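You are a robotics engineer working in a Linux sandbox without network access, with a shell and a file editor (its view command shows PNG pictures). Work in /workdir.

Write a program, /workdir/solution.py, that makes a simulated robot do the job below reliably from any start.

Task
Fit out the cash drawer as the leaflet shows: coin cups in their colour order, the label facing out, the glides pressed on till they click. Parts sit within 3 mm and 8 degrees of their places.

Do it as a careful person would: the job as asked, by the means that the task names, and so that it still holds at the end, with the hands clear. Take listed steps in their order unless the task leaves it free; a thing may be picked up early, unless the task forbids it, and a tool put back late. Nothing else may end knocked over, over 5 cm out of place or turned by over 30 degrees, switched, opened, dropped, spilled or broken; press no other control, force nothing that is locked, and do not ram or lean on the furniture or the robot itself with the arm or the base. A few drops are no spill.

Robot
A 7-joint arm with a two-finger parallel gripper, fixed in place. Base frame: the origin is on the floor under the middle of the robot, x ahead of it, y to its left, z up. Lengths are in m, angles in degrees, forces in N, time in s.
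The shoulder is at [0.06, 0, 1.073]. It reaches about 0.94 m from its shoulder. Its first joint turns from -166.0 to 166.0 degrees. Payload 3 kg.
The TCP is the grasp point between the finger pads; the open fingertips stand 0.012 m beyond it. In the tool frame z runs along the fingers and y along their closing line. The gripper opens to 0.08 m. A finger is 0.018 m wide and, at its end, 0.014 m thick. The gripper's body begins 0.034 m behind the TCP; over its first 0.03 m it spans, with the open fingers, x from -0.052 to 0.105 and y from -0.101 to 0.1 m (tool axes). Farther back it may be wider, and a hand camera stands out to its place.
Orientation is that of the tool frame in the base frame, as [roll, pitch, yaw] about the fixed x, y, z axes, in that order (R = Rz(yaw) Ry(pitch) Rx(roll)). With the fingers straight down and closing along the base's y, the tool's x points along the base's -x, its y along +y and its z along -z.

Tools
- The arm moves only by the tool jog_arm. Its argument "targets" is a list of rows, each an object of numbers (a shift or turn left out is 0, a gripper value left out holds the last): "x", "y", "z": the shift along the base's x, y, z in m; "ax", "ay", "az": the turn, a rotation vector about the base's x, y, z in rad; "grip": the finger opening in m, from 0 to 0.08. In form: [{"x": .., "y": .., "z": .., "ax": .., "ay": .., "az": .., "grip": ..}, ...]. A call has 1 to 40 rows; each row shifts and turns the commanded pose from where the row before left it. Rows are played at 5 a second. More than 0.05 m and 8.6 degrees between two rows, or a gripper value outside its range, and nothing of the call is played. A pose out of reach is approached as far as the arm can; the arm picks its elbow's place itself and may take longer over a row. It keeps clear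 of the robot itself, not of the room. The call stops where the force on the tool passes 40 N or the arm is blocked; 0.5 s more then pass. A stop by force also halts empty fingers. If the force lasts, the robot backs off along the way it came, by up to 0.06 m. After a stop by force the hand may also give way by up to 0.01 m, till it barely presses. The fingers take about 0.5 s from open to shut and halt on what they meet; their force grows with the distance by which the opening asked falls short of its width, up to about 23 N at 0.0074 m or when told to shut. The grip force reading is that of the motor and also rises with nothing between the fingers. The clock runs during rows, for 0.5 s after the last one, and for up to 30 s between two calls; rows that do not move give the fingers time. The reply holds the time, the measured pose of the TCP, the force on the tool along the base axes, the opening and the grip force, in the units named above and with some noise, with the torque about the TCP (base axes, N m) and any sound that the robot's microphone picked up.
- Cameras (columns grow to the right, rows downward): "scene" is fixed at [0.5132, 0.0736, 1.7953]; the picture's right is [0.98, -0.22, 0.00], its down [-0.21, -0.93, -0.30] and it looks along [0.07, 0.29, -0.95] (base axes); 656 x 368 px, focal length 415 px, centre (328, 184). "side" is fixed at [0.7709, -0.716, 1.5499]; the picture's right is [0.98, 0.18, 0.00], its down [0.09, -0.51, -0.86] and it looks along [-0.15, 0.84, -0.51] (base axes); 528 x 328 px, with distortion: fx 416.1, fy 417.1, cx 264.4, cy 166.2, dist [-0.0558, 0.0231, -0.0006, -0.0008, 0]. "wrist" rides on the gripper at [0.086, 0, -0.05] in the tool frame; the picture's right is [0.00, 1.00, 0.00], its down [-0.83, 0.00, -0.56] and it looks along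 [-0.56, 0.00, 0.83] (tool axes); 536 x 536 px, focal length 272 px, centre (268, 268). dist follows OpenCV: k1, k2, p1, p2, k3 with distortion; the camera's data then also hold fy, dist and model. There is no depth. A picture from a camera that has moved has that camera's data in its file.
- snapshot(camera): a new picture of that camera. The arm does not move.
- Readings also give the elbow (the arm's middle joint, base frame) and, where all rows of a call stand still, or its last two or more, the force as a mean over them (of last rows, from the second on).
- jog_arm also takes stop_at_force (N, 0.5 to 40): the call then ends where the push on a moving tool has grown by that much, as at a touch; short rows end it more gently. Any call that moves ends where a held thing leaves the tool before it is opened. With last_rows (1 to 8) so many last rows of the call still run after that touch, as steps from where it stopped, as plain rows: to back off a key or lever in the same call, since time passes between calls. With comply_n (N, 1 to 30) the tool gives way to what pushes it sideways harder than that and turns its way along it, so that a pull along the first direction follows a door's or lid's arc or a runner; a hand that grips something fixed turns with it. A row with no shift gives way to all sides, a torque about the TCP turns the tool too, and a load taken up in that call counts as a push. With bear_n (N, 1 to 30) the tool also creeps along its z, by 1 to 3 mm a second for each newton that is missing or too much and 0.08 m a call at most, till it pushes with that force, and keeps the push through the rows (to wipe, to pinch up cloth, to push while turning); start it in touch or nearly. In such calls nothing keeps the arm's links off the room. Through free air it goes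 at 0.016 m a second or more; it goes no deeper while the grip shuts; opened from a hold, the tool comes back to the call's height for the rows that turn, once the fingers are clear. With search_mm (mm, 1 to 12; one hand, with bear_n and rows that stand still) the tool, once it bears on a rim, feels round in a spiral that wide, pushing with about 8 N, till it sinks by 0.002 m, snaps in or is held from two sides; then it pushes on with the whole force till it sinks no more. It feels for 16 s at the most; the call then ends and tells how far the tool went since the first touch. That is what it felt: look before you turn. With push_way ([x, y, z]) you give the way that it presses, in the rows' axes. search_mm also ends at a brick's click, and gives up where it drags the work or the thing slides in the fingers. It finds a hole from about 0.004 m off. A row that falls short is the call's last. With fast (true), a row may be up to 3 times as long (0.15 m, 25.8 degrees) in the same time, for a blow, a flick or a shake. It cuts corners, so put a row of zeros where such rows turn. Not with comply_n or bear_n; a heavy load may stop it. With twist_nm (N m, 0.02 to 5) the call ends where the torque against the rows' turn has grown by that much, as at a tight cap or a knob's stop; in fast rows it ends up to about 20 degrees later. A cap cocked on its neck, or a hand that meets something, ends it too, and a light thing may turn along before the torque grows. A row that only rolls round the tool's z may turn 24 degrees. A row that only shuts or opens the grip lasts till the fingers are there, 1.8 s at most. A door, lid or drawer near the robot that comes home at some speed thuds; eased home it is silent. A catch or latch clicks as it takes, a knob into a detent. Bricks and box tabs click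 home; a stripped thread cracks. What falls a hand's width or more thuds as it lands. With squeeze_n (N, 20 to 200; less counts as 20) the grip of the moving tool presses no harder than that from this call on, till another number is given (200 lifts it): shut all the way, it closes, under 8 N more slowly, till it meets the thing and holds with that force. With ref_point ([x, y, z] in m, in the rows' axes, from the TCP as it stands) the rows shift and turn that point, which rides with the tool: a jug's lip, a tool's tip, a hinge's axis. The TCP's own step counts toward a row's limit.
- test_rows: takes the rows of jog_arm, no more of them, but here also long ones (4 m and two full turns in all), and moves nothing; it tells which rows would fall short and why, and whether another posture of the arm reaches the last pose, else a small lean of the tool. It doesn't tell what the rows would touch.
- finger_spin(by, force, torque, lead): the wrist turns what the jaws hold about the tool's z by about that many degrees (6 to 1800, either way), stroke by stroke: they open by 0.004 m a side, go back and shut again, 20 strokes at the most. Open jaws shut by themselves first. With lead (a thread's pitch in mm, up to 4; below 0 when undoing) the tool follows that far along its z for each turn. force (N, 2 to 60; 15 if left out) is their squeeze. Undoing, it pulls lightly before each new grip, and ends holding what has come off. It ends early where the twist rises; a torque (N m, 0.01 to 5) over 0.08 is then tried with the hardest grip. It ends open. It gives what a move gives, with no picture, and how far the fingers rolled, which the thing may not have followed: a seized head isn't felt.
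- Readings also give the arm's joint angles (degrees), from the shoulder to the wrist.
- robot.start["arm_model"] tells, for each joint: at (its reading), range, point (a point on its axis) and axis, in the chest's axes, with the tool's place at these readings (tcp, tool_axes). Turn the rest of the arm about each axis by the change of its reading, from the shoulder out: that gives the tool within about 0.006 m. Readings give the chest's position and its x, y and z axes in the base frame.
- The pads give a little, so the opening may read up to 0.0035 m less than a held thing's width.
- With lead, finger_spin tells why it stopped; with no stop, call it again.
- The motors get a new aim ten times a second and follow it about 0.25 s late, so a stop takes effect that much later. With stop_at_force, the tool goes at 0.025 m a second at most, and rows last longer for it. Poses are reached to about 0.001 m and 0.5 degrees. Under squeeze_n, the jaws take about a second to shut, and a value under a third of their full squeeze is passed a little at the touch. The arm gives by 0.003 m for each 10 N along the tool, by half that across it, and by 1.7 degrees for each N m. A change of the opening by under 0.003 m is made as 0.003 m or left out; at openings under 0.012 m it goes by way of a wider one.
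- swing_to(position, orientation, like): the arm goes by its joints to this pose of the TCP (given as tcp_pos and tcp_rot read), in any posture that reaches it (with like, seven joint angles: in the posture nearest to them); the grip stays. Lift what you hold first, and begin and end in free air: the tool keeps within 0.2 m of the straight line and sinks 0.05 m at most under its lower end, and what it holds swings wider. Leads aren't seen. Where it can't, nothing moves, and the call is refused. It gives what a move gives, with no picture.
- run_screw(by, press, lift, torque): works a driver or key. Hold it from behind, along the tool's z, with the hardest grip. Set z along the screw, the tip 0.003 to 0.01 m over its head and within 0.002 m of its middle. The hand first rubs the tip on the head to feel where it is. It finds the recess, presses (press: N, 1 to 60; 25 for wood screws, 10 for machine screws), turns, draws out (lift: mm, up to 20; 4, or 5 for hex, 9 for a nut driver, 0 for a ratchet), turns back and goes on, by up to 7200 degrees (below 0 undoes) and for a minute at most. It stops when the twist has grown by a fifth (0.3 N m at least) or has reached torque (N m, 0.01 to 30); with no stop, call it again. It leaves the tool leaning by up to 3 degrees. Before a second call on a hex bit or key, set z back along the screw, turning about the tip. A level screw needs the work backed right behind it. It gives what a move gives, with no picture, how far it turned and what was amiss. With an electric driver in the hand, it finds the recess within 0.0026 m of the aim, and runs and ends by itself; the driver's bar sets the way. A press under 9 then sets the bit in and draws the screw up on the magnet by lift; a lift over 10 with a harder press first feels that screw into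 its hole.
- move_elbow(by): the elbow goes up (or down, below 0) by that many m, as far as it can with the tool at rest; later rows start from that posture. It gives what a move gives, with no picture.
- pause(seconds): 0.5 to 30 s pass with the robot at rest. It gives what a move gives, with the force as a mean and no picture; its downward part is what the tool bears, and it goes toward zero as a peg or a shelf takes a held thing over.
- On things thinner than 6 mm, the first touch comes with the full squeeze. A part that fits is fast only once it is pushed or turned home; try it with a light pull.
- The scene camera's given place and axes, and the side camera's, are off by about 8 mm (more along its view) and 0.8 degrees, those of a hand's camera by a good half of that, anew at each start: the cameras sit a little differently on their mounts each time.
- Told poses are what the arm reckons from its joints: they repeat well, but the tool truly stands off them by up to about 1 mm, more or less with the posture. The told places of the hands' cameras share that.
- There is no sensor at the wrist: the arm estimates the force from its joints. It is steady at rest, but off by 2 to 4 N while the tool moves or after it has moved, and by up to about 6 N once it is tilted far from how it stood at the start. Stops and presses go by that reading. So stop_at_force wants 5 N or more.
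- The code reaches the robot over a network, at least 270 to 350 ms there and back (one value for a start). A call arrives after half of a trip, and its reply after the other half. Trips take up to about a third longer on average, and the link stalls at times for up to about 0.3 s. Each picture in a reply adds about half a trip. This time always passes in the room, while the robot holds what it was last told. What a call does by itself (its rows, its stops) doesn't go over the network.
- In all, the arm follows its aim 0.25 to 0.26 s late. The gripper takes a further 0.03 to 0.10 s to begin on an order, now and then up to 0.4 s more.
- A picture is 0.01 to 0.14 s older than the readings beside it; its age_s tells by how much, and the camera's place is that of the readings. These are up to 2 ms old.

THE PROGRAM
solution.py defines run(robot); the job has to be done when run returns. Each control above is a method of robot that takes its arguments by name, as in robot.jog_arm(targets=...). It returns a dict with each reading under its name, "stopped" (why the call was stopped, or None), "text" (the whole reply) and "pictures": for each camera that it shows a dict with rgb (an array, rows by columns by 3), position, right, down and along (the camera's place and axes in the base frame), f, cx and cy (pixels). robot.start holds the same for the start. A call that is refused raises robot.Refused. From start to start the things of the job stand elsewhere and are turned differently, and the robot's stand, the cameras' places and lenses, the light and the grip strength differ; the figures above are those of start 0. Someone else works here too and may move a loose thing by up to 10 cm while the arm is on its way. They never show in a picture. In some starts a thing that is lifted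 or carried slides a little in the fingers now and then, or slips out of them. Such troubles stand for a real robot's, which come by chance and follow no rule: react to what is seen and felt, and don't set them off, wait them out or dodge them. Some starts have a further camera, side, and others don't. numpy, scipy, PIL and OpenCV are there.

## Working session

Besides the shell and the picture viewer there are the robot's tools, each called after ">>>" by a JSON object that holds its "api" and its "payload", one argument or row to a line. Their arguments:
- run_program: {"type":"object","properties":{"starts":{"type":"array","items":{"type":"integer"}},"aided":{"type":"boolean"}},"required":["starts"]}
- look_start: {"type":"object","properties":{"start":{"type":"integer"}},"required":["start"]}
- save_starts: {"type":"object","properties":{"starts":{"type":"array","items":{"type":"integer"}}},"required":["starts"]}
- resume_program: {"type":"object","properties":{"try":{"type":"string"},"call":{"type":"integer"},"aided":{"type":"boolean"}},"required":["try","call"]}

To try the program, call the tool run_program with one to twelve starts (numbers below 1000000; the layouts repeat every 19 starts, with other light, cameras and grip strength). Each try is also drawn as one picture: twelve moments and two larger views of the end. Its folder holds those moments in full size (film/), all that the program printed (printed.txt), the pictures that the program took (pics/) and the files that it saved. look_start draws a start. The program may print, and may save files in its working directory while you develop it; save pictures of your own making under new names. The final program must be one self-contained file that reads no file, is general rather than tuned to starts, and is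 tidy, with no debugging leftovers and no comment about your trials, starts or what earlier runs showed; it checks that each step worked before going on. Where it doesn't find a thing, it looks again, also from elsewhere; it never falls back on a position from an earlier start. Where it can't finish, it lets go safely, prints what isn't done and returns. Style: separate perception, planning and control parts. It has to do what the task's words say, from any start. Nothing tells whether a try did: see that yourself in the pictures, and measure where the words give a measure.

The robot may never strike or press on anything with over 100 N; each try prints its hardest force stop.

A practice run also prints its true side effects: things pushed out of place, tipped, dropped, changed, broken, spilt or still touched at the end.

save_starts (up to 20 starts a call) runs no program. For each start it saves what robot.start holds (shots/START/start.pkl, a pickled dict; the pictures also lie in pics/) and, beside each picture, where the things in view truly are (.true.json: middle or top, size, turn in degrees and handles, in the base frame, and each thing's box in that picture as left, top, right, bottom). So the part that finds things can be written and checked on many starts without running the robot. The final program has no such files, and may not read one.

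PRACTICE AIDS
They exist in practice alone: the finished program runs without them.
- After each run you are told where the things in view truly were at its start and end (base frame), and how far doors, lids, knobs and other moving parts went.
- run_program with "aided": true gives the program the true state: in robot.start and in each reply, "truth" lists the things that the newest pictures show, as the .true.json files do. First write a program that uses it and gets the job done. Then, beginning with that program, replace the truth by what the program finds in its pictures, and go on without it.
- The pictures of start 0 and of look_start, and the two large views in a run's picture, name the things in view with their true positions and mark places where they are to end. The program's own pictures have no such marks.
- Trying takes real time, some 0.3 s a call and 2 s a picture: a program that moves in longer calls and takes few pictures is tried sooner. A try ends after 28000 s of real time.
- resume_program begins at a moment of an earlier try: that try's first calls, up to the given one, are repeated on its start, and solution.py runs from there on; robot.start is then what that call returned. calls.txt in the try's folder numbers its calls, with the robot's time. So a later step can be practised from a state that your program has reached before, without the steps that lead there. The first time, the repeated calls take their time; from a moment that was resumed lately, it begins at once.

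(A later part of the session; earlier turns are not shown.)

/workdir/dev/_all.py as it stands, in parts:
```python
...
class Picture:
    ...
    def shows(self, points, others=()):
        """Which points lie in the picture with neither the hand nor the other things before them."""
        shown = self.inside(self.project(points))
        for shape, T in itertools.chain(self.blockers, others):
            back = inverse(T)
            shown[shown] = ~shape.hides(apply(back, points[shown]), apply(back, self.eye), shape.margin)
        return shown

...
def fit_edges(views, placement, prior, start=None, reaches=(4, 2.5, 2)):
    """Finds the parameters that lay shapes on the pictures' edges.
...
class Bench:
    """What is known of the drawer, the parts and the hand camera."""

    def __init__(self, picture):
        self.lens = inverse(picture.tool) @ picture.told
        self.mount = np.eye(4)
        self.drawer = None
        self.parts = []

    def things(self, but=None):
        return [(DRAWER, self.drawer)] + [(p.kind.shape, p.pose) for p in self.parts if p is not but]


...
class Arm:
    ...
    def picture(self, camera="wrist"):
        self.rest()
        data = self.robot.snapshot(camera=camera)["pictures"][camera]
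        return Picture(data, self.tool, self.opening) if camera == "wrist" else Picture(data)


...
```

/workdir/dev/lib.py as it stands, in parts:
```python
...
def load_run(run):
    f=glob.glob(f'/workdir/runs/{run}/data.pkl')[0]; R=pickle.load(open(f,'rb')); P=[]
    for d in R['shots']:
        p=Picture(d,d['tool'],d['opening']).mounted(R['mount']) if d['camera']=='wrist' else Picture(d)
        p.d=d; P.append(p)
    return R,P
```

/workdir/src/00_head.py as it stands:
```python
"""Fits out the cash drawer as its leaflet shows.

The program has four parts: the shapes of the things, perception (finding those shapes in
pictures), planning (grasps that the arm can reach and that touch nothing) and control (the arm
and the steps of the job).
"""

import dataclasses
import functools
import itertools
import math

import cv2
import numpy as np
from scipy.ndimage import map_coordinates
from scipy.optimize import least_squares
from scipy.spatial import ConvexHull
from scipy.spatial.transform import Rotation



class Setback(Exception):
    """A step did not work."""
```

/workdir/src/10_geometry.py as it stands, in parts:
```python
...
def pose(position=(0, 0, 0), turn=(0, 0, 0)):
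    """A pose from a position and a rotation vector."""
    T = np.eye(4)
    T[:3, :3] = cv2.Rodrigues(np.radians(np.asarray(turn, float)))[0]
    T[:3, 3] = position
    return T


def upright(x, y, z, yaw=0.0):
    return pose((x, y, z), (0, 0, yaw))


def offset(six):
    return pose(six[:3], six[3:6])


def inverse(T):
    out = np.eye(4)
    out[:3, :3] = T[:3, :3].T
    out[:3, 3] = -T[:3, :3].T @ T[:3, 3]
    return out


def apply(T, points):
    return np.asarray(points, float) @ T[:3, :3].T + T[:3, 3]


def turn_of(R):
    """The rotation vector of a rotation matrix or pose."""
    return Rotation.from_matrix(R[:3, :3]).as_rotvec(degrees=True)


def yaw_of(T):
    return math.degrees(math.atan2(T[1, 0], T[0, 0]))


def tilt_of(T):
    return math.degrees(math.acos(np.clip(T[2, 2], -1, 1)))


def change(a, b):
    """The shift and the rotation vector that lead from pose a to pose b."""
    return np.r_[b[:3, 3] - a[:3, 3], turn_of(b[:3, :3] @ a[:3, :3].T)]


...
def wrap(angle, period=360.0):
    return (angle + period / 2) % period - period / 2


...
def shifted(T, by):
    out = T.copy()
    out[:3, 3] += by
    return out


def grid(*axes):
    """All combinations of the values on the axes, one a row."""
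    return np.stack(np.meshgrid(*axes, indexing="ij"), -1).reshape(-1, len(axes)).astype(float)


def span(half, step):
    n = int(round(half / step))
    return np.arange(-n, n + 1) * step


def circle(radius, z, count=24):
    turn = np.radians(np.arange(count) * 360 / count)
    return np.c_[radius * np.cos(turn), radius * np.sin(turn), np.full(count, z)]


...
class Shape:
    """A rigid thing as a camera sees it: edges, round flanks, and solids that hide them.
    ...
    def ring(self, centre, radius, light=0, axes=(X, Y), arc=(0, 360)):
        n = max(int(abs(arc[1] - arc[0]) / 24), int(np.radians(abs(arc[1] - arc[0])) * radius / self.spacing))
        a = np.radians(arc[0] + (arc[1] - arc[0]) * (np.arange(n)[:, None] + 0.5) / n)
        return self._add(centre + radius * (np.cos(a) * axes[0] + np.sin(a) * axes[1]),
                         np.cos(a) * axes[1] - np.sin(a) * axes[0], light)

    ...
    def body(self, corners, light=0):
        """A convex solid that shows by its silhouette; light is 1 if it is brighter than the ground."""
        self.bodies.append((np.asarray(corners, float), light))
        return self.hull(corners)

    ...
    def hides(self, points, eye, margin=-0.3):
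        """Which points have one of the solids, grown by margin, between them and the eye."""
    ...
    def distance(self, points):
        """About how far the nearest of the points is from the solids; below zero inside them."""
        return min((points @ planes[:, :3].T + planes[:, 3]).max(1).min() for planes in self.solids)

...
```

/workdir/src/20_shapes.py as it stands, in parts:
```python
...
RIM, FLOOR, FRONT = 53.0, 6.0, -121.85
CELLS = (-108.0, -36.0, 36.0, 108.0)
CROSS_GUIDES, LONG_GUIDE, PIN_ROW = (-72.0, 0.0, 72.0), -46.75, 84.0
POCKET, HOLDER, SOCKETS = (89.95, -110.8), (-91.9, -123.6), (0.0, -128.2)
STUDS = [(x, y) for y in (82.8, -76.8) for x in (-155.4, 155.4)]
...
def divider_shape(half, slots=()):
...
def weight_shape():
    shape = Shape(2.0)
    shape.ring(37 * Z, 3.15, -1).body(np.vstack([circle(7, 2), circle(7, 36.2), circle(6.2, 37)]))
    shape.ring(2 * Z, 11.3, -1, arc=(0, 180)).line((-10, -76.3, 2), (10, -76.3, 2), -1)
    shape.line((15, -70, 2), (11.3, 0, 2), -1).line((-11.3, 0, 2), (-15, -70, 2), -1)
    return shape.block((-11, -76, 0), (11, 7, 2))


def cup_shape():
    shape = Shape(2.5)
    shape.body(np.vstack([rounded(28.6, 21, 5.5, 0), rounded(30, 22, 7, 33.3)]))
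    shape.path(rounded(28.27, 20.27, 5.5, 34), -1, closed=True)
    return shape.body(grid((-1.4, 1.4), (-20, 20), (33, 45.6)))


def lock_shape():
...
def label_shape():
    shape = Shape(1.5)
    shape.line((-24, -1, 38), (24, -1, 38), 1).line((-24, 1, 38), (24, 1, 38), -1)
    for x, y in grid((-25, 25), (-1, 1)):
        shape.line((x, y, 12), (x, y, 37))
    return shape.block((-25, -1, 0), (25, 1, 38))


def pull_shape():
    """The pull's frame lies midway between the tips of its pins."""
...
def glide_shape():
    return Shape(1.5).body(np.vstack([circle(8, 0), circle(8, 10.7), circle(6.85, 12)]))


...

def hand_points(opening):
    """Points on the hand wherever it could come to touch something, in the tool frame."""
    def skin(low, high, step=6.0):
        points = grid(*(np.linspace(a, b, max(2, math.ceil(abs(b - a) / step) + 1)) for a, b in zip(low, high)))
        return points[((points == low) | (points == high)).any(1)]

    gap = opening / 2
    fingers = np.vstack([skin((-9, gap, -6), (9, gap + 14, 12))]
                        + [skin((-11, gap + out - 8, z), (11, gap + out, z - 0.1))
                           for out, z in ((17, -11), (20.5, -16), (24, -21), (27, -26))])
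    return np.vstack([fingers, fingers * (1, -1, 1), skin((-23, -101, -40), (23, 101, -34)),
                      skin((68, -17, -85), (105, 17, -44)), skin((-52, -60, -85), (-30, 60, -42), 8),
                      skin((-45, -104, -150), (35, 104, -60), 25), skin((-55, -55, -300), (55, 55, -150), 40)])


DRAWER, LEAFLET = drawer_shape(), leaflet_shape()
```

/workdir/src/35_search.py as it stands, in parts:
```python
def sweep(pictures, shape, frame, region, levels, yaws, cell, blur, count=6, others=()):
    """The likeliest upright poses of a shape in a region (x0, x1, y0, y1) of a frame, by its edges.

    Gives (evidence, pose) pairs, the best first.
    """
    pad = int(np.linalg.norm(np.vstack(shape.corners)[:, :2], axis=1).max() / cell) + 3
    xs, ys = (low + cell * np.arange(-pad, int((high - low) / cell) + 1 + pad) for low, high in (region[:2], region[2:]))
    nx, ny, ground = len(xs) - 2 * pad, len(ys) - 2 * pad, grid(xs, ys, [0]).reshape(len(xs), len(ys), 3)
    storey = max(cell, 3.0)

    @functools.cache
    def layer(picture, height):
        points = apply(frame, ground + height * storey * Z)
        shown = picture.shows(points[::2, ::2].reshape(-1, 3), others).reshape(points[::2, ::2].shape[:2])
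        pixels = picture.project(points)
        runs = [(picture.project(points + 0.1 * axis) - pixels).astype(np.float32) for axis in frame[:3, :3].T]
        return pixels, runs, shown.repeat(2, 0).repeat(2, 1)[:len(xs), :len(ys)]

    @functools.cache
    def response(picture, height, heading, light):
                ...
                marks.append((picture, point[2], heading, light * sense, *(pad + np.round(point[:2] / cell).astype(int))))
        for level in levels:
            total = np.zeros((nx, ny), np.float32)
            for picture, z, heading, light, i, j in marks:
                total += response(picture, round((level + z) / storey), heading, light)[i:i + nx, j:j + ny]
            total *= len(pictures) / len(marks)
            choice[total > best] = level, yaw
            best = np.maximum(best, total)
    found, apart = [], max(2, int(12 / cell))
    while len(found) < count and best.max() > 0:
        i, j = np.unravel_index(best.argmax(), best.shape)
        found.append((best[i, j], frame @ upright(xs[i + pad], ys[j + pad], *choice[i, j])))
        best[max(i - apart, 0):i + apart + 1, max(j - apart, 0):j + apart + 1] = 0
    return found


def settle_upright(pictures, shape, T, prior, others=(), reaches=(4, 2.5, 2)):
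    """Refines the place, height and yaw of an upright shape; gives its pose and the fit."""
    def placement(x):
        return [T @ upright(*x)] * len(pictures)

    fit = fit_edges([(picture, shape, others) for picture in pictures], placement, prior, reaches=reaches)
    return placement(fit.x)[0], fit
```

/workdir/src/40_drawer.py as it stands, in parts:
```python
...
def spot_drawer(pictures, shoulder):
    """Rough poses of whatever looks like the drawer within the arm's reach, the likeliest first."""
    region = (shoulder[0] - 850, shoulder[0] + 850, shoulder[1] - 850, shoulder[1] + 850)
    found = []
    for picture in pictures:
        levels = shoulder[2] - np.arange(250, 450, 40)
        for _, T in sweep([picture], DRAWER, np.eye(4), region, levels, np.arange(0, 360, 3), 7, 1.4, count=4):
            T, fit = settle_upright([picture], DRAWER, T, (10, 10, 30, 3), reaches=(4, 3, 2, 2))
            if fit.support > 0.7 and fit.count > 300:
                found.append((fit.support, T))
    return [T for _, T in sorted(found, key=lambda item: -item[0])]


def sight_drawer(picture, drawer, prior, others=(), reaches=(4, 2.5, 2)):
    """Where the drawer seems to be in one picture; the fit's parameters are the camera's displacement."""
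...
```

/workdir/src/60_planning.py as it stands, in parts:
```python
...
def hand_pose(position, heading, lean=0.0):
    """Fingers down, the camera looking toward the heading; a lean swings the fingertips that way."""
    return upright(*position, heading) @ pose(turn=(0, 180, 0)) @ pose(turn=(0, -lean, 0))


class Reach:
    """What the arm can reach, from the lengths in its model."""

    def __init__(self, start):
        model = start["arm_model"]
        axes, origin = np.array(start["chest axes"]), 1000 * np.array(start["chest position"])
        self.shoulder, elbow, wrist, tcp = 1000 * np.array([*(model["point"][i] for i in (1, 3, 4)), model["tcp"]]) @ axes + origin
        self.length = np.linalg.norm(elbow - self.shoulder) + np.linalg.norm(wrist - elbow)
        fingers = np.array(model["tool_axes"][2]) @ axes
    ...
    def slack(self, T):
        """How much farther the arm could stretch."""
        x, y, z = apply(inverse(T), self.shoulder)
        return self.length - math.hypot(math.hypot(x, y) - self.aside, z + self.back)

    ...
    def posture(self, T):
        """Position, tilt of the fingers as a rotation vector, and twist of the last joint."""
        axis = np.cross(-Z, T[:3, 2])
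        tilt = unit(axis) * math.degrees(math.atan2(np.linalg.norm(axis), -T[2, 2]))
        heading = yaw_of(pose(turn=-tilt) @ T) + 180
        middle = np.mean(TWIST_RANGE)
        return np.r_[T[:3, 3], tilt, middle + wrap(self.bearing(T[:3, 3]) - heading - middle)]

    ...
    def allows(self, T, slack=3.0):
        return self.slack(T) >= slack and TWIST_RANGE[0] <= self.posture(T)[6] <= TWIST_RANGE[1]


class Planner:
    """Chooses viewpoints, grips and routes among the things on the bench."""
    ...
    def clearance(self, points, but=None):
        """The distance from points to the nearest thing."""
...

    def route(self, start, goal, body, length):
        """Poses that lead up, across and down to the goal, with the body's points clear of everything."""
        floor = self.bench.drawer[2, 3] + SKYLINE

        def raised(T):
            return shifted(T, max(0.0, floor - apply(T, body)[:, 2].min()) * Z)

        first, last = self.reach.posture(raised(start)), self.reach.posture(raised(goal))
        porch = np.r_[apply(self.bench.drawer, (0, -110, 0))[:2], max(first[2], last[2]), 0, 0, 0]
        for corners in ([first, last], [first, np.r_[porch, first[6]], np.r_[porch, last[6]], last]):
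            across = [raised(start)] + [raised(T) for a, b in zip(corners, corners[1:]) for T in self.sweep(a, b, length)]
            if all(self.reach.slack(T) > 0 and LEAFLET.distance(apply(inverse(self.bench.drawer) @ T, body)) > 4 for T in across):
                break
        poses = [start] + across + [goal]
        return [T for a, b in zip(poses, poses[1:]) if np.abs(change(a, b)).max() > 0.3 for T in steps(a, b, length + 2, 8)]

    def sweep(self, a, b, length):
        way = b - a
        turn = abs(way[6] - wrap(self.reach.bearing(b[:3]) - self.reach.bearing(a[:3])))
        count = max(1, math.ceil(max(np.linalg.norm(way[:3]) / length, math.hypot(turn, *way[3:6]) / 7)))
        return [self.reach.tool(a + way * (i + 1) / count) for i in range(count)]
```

View /workdir/view/a.png

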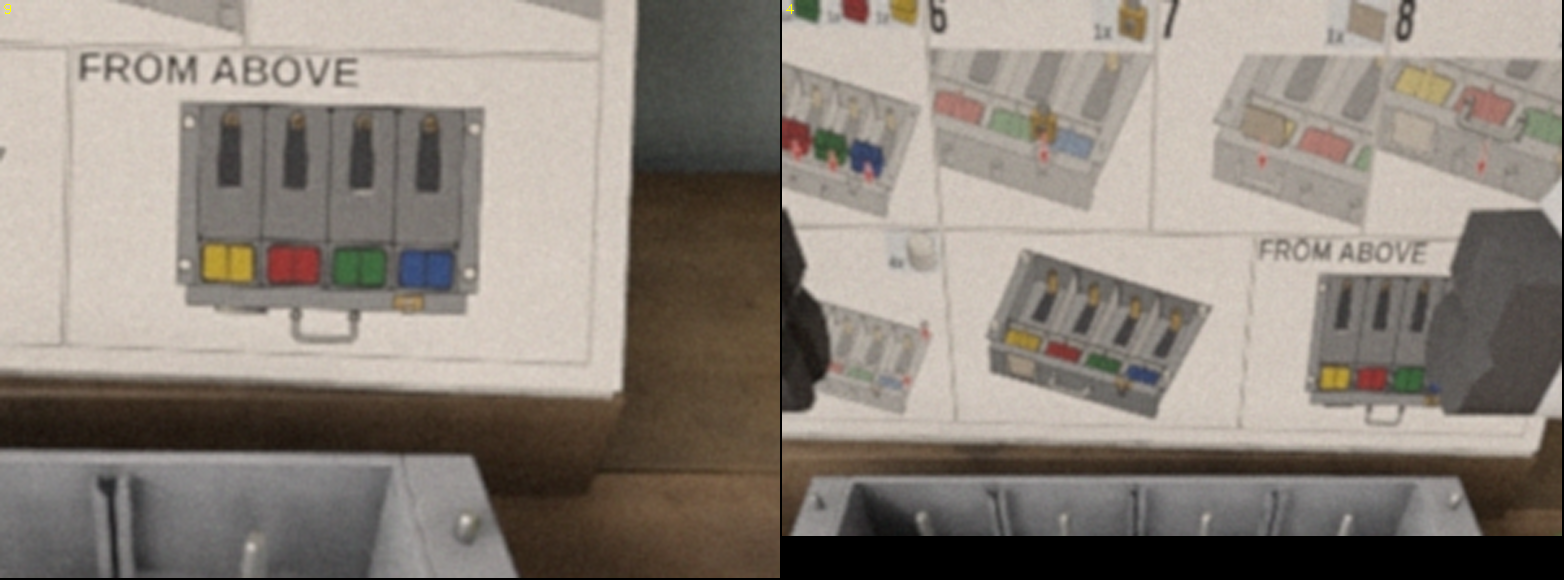

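```bash
cd /workdir && python - <<'E'
s=open('src/35_search.py').read()
s=s.replace("count=6, others=()):","count=6, others=(), apart=(12, 12)):")
s=s.replace("Gives (evidence, pose) pairs, the best first.","Gives (evidence, pose) pairs, the best first, that lie this far apart along the shape's x or y.")
s=s.replace('''    found, apart = [], max(2, int(12 / cell))
''','''    found, places = [], ground[pad:pad + nx, pad:pad + ny]
''')
s=s.replace('''        found.append((best[i, j], frame @ upright(xs[i + pad], ys[j + pad], *choice[i, j])))
        best[max(i - apart, 0):i + apart + 1, max(j - apart, 0):j + apart + 1] = 0
''','''        T = upright(*places[i, j, :2], *choice[i, j])
        found.append((best[i, j], frame @ T))
        best[(abs(apply(inverse(T), places)[..., :2]) < apart).all(-1)] = 0
''')
s=s[:s.index('def settle_upright')]+'''def settle(pictures, shape, T, prior, others=(), reaches=(4, 2.5, 2), pivot=(0, 0, 0)):
    """Refines a shape's pose; prior is its spread along and about the shape's own axes. Gives the pose and the fit."""
    about = pose(pivot)

    def placement(x):
        return [T @ about @ offset(x) @ inverse(about)] * len(pictures)

    fit = fit_edges([(picture, shape, others) for picture in pictures], placement, np.maximum(prior, 1e-3), reaches=reaches)
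    return placement(fit.x)[0], fit
'''
open('src/35_search.py','w').write(s)
s=open('src/40_drawer.py').read()
s=s.replace("settle_upright([picture], DRAWER, T, (10, 10, 30, 3)","settle([picture], DRAWER, T, (10, 10, 30, 0, 0, 3)").replace("7, 1.4, count=4)","7, 1.4, count=4, apart=(15, 15))")
open('src/40_drawer.py','w').write(s)
s=open('src/20_shapes.py').read()
s=s.replace("return Shape(1.5).body(np.vstack([circle(8, 0)","return Shape(1.5).ring(12 * Z, 6.85, 1).body(np.vstack([circle(8, 0)")
open('src/20_shapes.py','w').write(s)
s=open('src/10_geometry.py').read()
s=s.replace('''def change(a, b)''','''def levelled(T, pivot=(0, 0, 0)):
    """The upright pose with the same yaw that has the pivot at the same place."""
    return upright(*apply(T, pivot), yaw_of(T)) @ pose(-np.asarray(pivot, float))


def change(a, b)''')
open('src/10_geometry.py','w').write(s)
E
cat > src/25_kinds.py <<'E'
@dataclasses.dataclass(eq=False)
class Kind:
    """A kind of part: how it looks, where the kit keeps it, how it is held and where it goes."""

    name: str
    shape: Shape
    store: tuple        # the side of the drawer on which its board lies: x0, x1, y0, y1
    levels: tuple       # the heights at which its foot may stand
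    period: float       # the turn after which it is the same again; 0 if it is round
    places: list        # its places in the drawer
    mouth: float        # the height of its foot at which it enters its place
    grip: tuple         # the point by which it is held
    headings: tuple     # the ways that the hand may face there
    width: float        # its width between the fingers
    tips: float         # the fingertips stay above this height on it
    sway: tuple         # how far it may be turned from the planned hold, about its own axes
    sag: float = 0.0    # how far it may lean about its x on its board

    @property
    def size(self):
        return np.ptp(np.vstack(self.shape.corners), axis=0)

    @property
    def opening(self):
        return min(80.0, max(self.width + 10, 15))


LEFT, RIGHT, AHEAD = (-480, -170, -270, 170), (175, 440, -270, 150), (-170, 170, -250, -145)
IN_SLOT, LOOSE, ALL_ROUND = (5,), (0, 6, 12, 18), tuple(range(0, 360, 10))

LONG_DIVIDER = Kind("long divider", divider_shape(142, CROSS_GUIDES), LEFT, IN_SLOT, 180, [upright(0, LONG_GUIDE, FLOOR)],
                    mouth=RIM, grip=(0, 0, 36), headings=(0, 180), width=2, tips=16, sway=(0.3, 0.2, 0.5))
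CROSS_DIVIDER = Kind("cross divider", divider_shape(99), LEFT, IN_SLOT, 360, [upright(x, 0, FLOOR, 90) for x in CROSS_GUIDES],
                     mouth=RIM, grip=(-22, 0, 36), headings=(0,), width=2, tips=16, sway=(0.3, 0.2, 0.5))
WEIGHT = Kind("note weight", weight_shape(), RIGHT, LOOSE, 360, [upright(x, PIN_ROW, FLOOR) for x in CELLS],
              mouth=39.5, grip=(0, 0, 31), headings=ALL_ROUND, width=14, tips=5, sway=(2, 2, 3))
CUP = Kind("coin cup", cup_shape(), RIGHT, LOOSE, 180, [upright(x, -73.75, FLOOR) for x in CELLS],
           mouth=RIM, grip=(0, 0, 38), headings=(90, 270), width=3, tips=15, sway=(2, 0.5, 0.5))
LOCK = Kind("lock", lock_shape(), AHEAD, IN_SLOT, 360, [upright(*POCKET, 23)],
            mouth=RIM, grip=(0, 0, 42), headings=(0, 180), width=3.6, tips=31, sway=(0.3, 0.7, 0.3))
LABEL = Kind("label", label_shape(), AHEAD, IN_SLOT, 360, [upright(*HOLDER, 18.6)],
             mouth=43.2, grip=(0, 0, 35), headings=(0, 180), width=2, tips=20, sway=(0.3, 0.5, 0.3))
PULL = Kind("pull", pull_shape(), AHEAD, IN_SLOT, 360, [upright(*SOCKETS, 17.15)],
            mouth=37.2, grip=(0, -16.5, 25), headings=(90,), width=71.8, tips=14.5, sway=(3, 1, 0.5), sag=4)
GLIDE = Kind("glide", glide_shape(), LEFT, LOOSE, 0, [upright(*stud, RIM) for stud in STUDS],
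             mouth=61.5, grip=(0, 0, 12), headings=ALL_ROUND, width=16, tips=1.3, sway=(1.5, 1.5, 0))
KINDS = {kind.name: kind for kind in (LONG_DIVIDER, CROSS_DIVIDER, WEIGHT, CUP, LOCK, LABEL, PULL, GLIDE)}
E
cat > src/45_colours.py <<'E'
# ----------------------------------------------------------------------------
# Perception: colours, and the leaflet
# ----------------------------------------------------------------------------

HUES = {"red": (335, 378), "yellow": (38, 70), "green": (85, 170), "blue": (195, 255)}


def colour_masks(rgb, white, least=0.35):
    """For each cup colour, which of the pixels have it."""
    hsv = cv2.cvtColor((rgb / (255 * white)).astype(np.float32).reshape(-1, 1, 3), cv2.COLOR_RGB2HSV).reshape(rgb.shape)
    strong = (hsv[..., 1] > least) & (hsv[..., 2] > 0.08)
    return {name: strong & ((hsv[..., 0] - low) % 360 < high - low) for name, (low, high) in HUES.items()}


def surface_colours(pictures, T, points, others=()):
    """The colours at those of a thing's points that show in the pictures."""
    points = apply(T, points)
    return np.vstack([p.colours(points)[p.shows(points, others)] for p in pictures])


def read_cup_order(picture, drawer, white):
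    """The cups' colours from left to right in the leaflet's drawings of the drawer, or None."""
    smooth = cv2.GaussianBlur(picture.rgb.astype(np.float32), (0, 0), 1.0)
    eye = apply(inverse(drawer), picture.eye)
    blobs = []
    for name, mask in colour_masks(smooth, white).items():
        mask = cv2.morphologyEx(mask.astype(np.uint8), cv2.MORPH_CLOSE, np.ones((3, 3)))
        _, _, stats, centres = cv2.connectedComponentsWithStats(mask)
        rays = picture.rays(centres) @ drawer[:3, :3]
        on_sheet = LEAFLET.hides(eye + 1000 * rays, eye) & (stats[:, 4] > 20) & (stats[:, 4] < 3000)
        found = [(ray[0] / ray[1], name, centre, area) for ray, centre, area in
                 zip(rays[on_sheet], centres[on_sheet], stats[on_sheet, 4])]
        blobs.append(sorted(found, key=lambda blob: -blob[3])[:8])
    votes = collections.Counter()
    for row in itertools.product(*blobs):
        _, names, centres, areas = zip(*sorted(row, key=lambda blob: blob[0]))
        gaps = np.diff(centres, axis=0)
        pitch = np.linalg.norm(gaps.mean(0))
        even = np.linalg.norm(gaps - gaps.mean(0), axis=1).max() < 0.25 * pitch
        if even and max(areas) < 2.2 * min(areas) and pitch < 1.9 * math.sqrt(np.mean(areas)):
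            votes[names] += sum(areas)
    order, weight = (votes.most_common(1) or [(None, 0)])[0]
    return order if weight > 0.75 * sum(votes.values()) else None
E
sed -i 's/^import dataclasses/import collections\nimport dataclasses/' src/00_head.py
cat > src/50_bench.py <<'E'
# ----------------------------------------------------------------------------
# Perception: the parts on the bench and in the hand
# ----------------------------------------------------------------------------

@dataclasses.dataclass(eq=False)
class Part:
    kind: Kind
    pose: np.ndarray
    colour: str = None
    fitted: bool = False


class Bench:
    """What is known of the drawer, the parts and the hand camera."""

    def __init__(self, picture):
        self.lens = inverse(picture.tool) @ picture.told
        self.mount, self.white = np.eye(4), np.ones(3)
        self.drawer = None
        self.parts = []
        self.spots = []

    def things(self, but=None):
        return [(DRAWER, self.drawer)] + [(p.kind.shape, p.pose) for p in self.parts if p is not but]

    def spare(self, kind, colour=None):
        return [p for p in self.parts if p.kind is kind and not p.fitted and colour in (None, p.colour)]

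    def balance(self, picture):
        """Takes the drawer's grey as white."""
        grey = np.median(surface_colours([picture], self.drawer, grid(span(60, 10), [-111], [RIM])), 0)
        self.white = grey / grey.mean()

    def search(self, kind, pictures, region):
        """Adds the parts of a kind that stand in a region of the drawer's frame and are not known yet."""
        missing = len(kind.places) - sum(p.kind is kind for p in self.parts)
        if missing == 0:
            return
        length = kind.size[:2].max()
        yaws = np.arange(0, 180 if kind.size[1] < 3 else kind.period or 1, 1.0 if length > 150 else 4.0)
        apart = (200, 10) if length > 150 else (14, 14)
        for evidence, T in sweep(pictures, kind.shape, self.drawer, region, kind.levels, yaws, 2.0, 1.3,
                                 missing + 4, self.things(), apart):
            T, fit = settle(pictures, kind.shape, T, (3, 3, 3, kind.sag, 0, 4 if kind.period else 0), self.things())
            part = Part(kind, self.squared(kind, T))
            if missing and evidence > 0.12 * len(pictures) and self.believable(part, pictures, fit):
                self.parts.append(part)
                missing -= 1

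    def squared(self, kind, T):
        """Stands a part on the nearest known level; a plate that looks the same both ways faces front or right."""
        local = inverse(self.drawer) @ T
        rise = min((level - local[2, 3] for level in kind.levels), key=abs)
        T = shifted(T, rise * Z) if abs(rise) < 2.5 and not kind.sag else T
        turned = abs(wrap(yaw_of(local) - yaw_of(kind.places[0]))) > 90
        return T @ upright(0, 0, 0, 180) if kind.size[1] < 3 and turned else T

    def believable(self, part, pictures, fit):
        """Whether a fit shows a part of that kind where no other one is; notes a cup's colour."""
        kind, others = part.kind, self.things(part)
        middle = apply(part.pose, [(0, 0, kind.size[2] / 2)])
        if fit.support < 0.55 or fit.count < 20 or any(s.distance(apply(inverse(T), middle)) < 3 for s, T in others[1:]):
            return False
        if kind is CUP:
            colours = surface_colours(pictures, part.pose, grid((-24, -14, 0, 14, 24), span(16, 8), [34]), others)
            shares = {name: mask.mean() for name, mask in colour_masks(colours, self.white).items()} if len(colours) else {}
            name = max(shares, key=shares.get, default=None)
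            if name is None or shares[name] < 0.4 or part.colour not in (None, name):
                return False
            part.colour = name
        if kind is GLIDE:
            top = surface_colours(pictures, part.pose, circle(4, 12, 8), others) / self.white
            return len(top) > 0 and np.median(top.min(1) / np.maximum(top.max(1), 1)) > 0.78 and np.median(top) > 90
        return True

    def refit(self, part, picture):
        """Measures a part again from near; tells whether it is still there."""
        kind, others = part.kind, self.things(part)
        loose = kind.levels is LOOSE
        prior = (*[2.0 if loose else 0.7] * 2, 0.4, kind.sag / 3, 0, (2.0 if loose else 0.5) * bool(kind.period))
        guesses = [part.pose]
        if loose:
            yaws = span(12, 3) if kind.period else [0]
            guesses += [T for _, T in sweep([picture], kind.shape, part.pose, (-24, 24, -24, 24), [0], yaws, 1.5, 2.0, 2, others)]
        T, fit = max((settle([picture], kind.shape, T, prior, others, (6, 4, 2.5, 2), kind.grip) for T in guesses),
                     key=lambda found: found[1].support)
        if not self.believable(dataclasses.replace(part, pose=T), [picture], fit, part):
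            return False
        part.pose = T
        return True

    def in_hand(self, part, picture, held):
        """The part's pose in the tool frame, from what it was before; it may have slid down since."""
        kind, found = part.kind, []
        for slide in (0, 2.5, 5, 7.5, 10) if kind.size[0] < 150 else (0,):
            T = shifted(picture.tool @ held, -slide * Z)
            found.append(settle([picture], kind.shape, T, (0.6, 0.6, 1.0, *kind.sway), (), (6, 4, 2.5, 2), kind.grip))
        T, fit = max(found, key=lambda item: item[1].support + 0.08 * (item is found[0]))
        return inverse(picture.tool) @ T if fit.support > 0.4 else held

    def drawer_in(self, picture, but=None):
        """The drawer's pose as this very picture shows it, which cancels the arm's and the camera's errors."""
        T, fit = sight_drawer(picture, self.drawer, np.repeat([0.7, 0.08], 3), self.things(but)[1:])
        return T if fit.support > 0.4 else self.drawer
E
python - <<'E'
s=open('/workdir/src/50_bench.py').read()
s=s.replace('''    def believable(self, part, pictures, fit):''','''    def believable(self, part, pictures, fit, known=None):''').replace("kind, others = part.kind, self.things(part)\n        middle","kind, others = part.kind, self.things(known)\n        middle")
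open('/workdir/src/50_bench.py','w').write(s)
s=open('/workdir/src/60_planning.py').read()
s=s.replace('''    def route(self''','''    def rating(self, T, part, opening):
        """The cost of a tool pose at a part; infinite if the arm can't take it or the hand would touch something."""
        if not self.reach.allows(T):
            return np.inf
        room = self.clearance(apply(T, hand_points(opening)), part) if opening else np.inf
        cost = 0.5 * max(0, 25 - self.reach.slack(T)) + 2 * max(0, 5 - room) + 0.02 * abs(self.reach.posture(T)[6])
        return cost if room > 0.5 else np.inf

    def hold(self, part, start, goal):
        """The best hold for carrying a part from a pose to a goal pose, which may be None.

        Gives the tool's pose in the part's frame and the goal turned as suits the arm, or None.
        """
        kind, best, least = part.kind, None, np.inf
        turns = np.arange(0, 360, kind.period or 10)

        @functools.cache
        def cost(at_goal, heading, lean):
            T = (goal if at_goal else levelled(start, kind.grip)) @ grip_pose(kind, heading, lean)
            if at_goal and kind is LABEL:
                T = shifted(T, max(0.0, self.bench.drawer[2, 3] + RIM + 18 - T[2, 3]) * Z)
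            return self.rating(T, part, kind.opening)

        for lean in sorted(span(40, 4), key=abs):
            for heading in kind.headings if 0.4 * abs(lean) < least else ():
                first = 0.4 * abs(lean) + cost(False, heading, lean)
                for turn in turns if first < least else ():
                    total = first + (0 if goal is None else cost(True, (heading + turn) % 360, lean))
                    if total < least:
                        best, least = (grip_pose(kind, heading, lean), goal if goal is None else goal @ upright(0, 0, 0, turn)), total
        return best

    def stopover(self, part, goal):
        """A hold and a free spot for setting a part down where it can be gripped anew for its goal."""
        first = self.hold(part, part.pose, None)
        corners = np.vstack([grid(*(np.linspace(a, b, 8) for a, b in zip(c.min(0), c.max(0)))) for c in part.kind.shape.corners])
        for spot in sorted(self.bench.spots, key=lambda spot: np.linalg.norm(spot - part.pose[:3, 3])) if first else ():
            for turn in sorted(span(180, 30), key=abs):
                T = upright(*spot, yaw_of(part.pose) + turn)
                if (self.rating(T @ first[0], part, part.kind.opening) < 6 and self.clearance(apply(T, corners), part) > 6
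                        and self.hold(part, T, goal)):
                    return first[0], T
        raise Setback(f"the {part.kind.name} can't be gripped where it is")

    def route(self''')
s=s.replace('''class Reach:''','''def grip_pose(kind, heading, lean):
    """The tool's pose in the frame of a part that it holds."""
    x, y, z = kind.grip
    tips = 12 * math.cos(math.radians(lean)) + 8 * abs(math.sin(math.radians(lean)))
    return hand_pose((x, y, max(z, kind.tips + tips)), heading, lean)


class Reach:''')
open('/workdir/src/60_planning.py','w').write(s)
s=open('/workdir/src/20_shapes.py').read()
s=s.replace("def hand_points(opening):","@functools.cache\ndef hand_points(opening):")
open('/workdir/src/20_shapes.py','w').write(s)
E
cat > dev/f2.py <<'E'
from lib import *
import time
def bench_of(run):
    R,P=load_run(run); W=[p for p in P if p.tool is not None]; b=Bench(W[0]); b.drawer=R['drawer']; b.mount=R['mount']; return R,P,b
if __name__=='__main__':
  for run in sys.argv[1:]:
    R,P,b=bench_of(run); P=[p for p in P if p.tool is not None][2:12]; D=b.drawer
    b.balance(P[0]); print(b.white,[read_cup_order(p,D,b.white) for p in (P[0],P[5])])
    for kind,ids in ((LONG_DIVIDER,(6,7)),(CROSS_DIVIDER,(6,7)),(GLIDE,(6,7)),(CUP,(3,4)),(WEIGHT,(3,4)),(LOCK,(0,1,9)),(LABEL,(0,1,9)),(PULL,(0,1,9))):
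        b.search(kind,[P[i] for i in ids],kind.store)
    pl=Planner(Reach(R['start']),b)
    for p in b.parts:
        L=inverse(D)@p.pose; t=time.time(); h=pl.hold(p,p.pose,D@p.kind.places[-1])
        print(p.kind.name,p.colour,L[:3,3],turn_of(L),h and (round(yaw_of(h[0])+180),round(180-tilt_of(h[0])),round(yaw_of(inverse(D)@h[1]))),'%.1fs'%(time.time()-t))
E
python dev/f2.py 009_start0 009_start10
```

```text
[1.02 1.   0.98] [None, None]
long divider None [-332.08  -52.88    5.  ] [ 0.  0. 90.] (360, 0, 0) 0.0s
cross divider None [-291.93  -54.58    5.  ] [ 0.   -0.   89.98] (360, 0, 90) 0.0s
cross divider None [-251.85  -54.8     5.  ] [ 0.   -0.   89.96] (360, 0, 90) 0.0s
cross divider None [-211.85  -54.74    5.  ] [-0.    0.   89.91] (360, 0, 90) 0.0s
glide None [-297.93 -189.02   18.  ] [-0. -0. -0.] (140, 0, -70) 1.0s
glide None [-253.54 -179.62   18.  ] [-0. -0.  0.] (110, 0, -40) 1.0s
glide None [-368.09 -163.13   18.  ] [-0.  0.  0.] (150, 0, -80) 1.0s
glide None [-227.32   76.03   18.  ] [ 0. -0. -0.] (90, 12, -10) 0.5s
coin cup blue [239.32 -88.69  12.  ] [  0.    -0.   170.55] (270, 0, 180) 0.0s
coin cup green [233.49  47.45  12.  ] [0.   0.   1.18] (90, 16, 0) 0.0s
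coin cup yellow [247.3  -23.34  12.  ] [-0.    0.   -3.03] (90, 0, 0) 0.0s
coin cup red [ 237.99 -166.61   12.  ] [ 0.   -0.    0.56] (90, 0, 0) 0.0s
note weight None [323.97 -74.08  12.  ] [ 0.    0.   90.48] (90, 12, 0) 1.1s
note weight None [381.92 -18.28  12.  ] [  0.     0.   -87.39] None 0.4s
note weight None [356.09  39.88  12.  ] [   0.    -0.  -120.8] None 0.2s
note weight None [ 304.61 -121.69   12.  ] [-0.    0.   76.04] (90, 12, 0) 1.3s
lock None [ 109.96 -194.82    5.  ] [ 0.    0.   -0.26] (360, 0, 0) 0.1s
label None [-110.03 -194.98    5.  ] [-0.   -0.    0.23] (180, 0, 0) 0.0s
pull None [   0.6  -190.7     4.62] [-4.89 -0.    0.12] (90, 0, 0) 0.0s
[0.99 1.   1.01] [None, ('yellow', 'red', 'green', 'blue')]
long divider None [-332.13  -52.44    5.  ] [  0.     0.   -89.99] (180, 0, 180) 0.1s
cross divider None [-292.12  -53.91    5.  ] [ 0.   -0.   90.02] (360, 0, 90) 0.0s
cross divider None [-252.13  -56.26    5.  ] [ 0.   -0.   89.99] (360, 0, 90) 0.0s
cross divider None [-212.15  -54.27    5.  ] [ 0.   -0.   90.01] (360, 0, 90) 0.0s
glide None [-288.06 -194.35   18.  ] [ 0. -0. -0.] (130, 0, -60) 1.0s
glide None [-284.79   89.6    18.  ] [-0. -0. -0.] (100, 0, -30) 1.0s
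glide None [-363.2   -62.74   18.  ] [ 0.  0. -0.] (160, 0, -90) 1.0s
glide None [-378.58 -153.23   18.  ] [0. 0. 0.] (130, 0, -60) 1.0s
coin cup green [237.76  52.65  12.  ] [ 0.    0.   -0.04] (90, 0, 0) 0.0s
coin cup blue [ 227.32 -105.25   12.  ] [-0.    0.   -3.59] (90, 0, 0) 0.0s
coin cup yellow [238.33 -31.32  12.  ] [-0.    0.    6.46] (90, 0, 0) 0.0s
coin cup red [ 242.39 -183.93   12.  ] [ 0.   -0.   63.61] (270, 0, 180) 0.0s
note weight None [298.36   0.42  12.  ] [ 0.   -0.   89.21] (90, 0, 0) 0.9s
note weight None [ 299.45 -110.56   12.  ] [ 0.   -0.   94.66] (90, 0, 0) 0.8s
note weight None [303.96  57.89  12.  ] [ 0.    0.   88.39] (90, 0, 0) 0.8s
note weight None [ 314.26 -164.22   12.  ] [ 0.   0.  97.4] (90, 0, 0) 0.9s
lock None [ 110.24 -194.87    5.  ] [ 0.    0.   -0.22] (360, 0, 0) 0.1s
label None [-110.06 -194.93    5.  ] [-0.   -0.    0.19] (180, 0, 0) 0.0s
pull None [   0.31 -186.22    4.39] [ 3.15 -0.    0.07] (90, 0, 0) 0.0s
```

```bash
cd /workdir; ls; ls dev src runs; wc -l src/*.py dev/*.py
```

```text
dev
pics
runs
shots
solution.py
src
start0
view
dev:
_all.py
a1.py
a2.py
a3.py
ba.py
build.sh
c1.py
f1.py
f2.py
geo.py
h1.py
he0.npy
hooks.py
lib.py
m1.py
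m2.py
m3.py
m4.py
m5.py
m6.py
m7.py
md0.pkl
md1.0.pkl
md2.2.pkl
mont.py
r1.py
sh.py
v.py
xlib.py

runs:
002_start2
003_start0
004_start0
005_start0
006_start0
007_start1
007_start2
007_start3
007_start4
007_start5
007_start6
007_start7
007_start8
008_start0
009_start0
009_start10

src:
00_head.py
10_geometry.py
20_shapes.py
25_kinds.py
30_pictures.py
35_search.py
40_drawer.py
45_colours.py
50_bench.py
60_planning.py
70_arm.py
80_job.py
    24 src/00_head.py
   228 src/10_geometry.py
   139 src/20_shapes.py
    47 src/25_kinds.py
   185 src/30_pictures.py
    61 src/35_search.py
    53 src/40_drawer.py
    43 src/45_colours.py
   104 src/50_bench.py
   148 src/60_planning.py
    50 src/70_arm.py
    54 src/80_job.py
  1160 dev/_all.py
    16 dev/a1.py
    16 dev/a2.py
    17 dev/a3.py
    41 dev/ba.py
    21 dev/c1.py
    15 dev/f1.py
    14 dev/f2.py
    40 dev/geo.py
     7 dev/h1.py
    49 dev/hooks.py
    82 dev/lib.py
    10 dev/m1.py
    40 dev/m2.py
    31 dev/m3.py
    20 dev/m4.py
    45 dev/m5.py
    24 dev/m6.py
    23 dev/m7.py
    14 dev/mont.py
    21 dev/r1.py
    17 dev/sh.py
    13 dev/v.py
    38 dev/xlib.py
  2910 total
```

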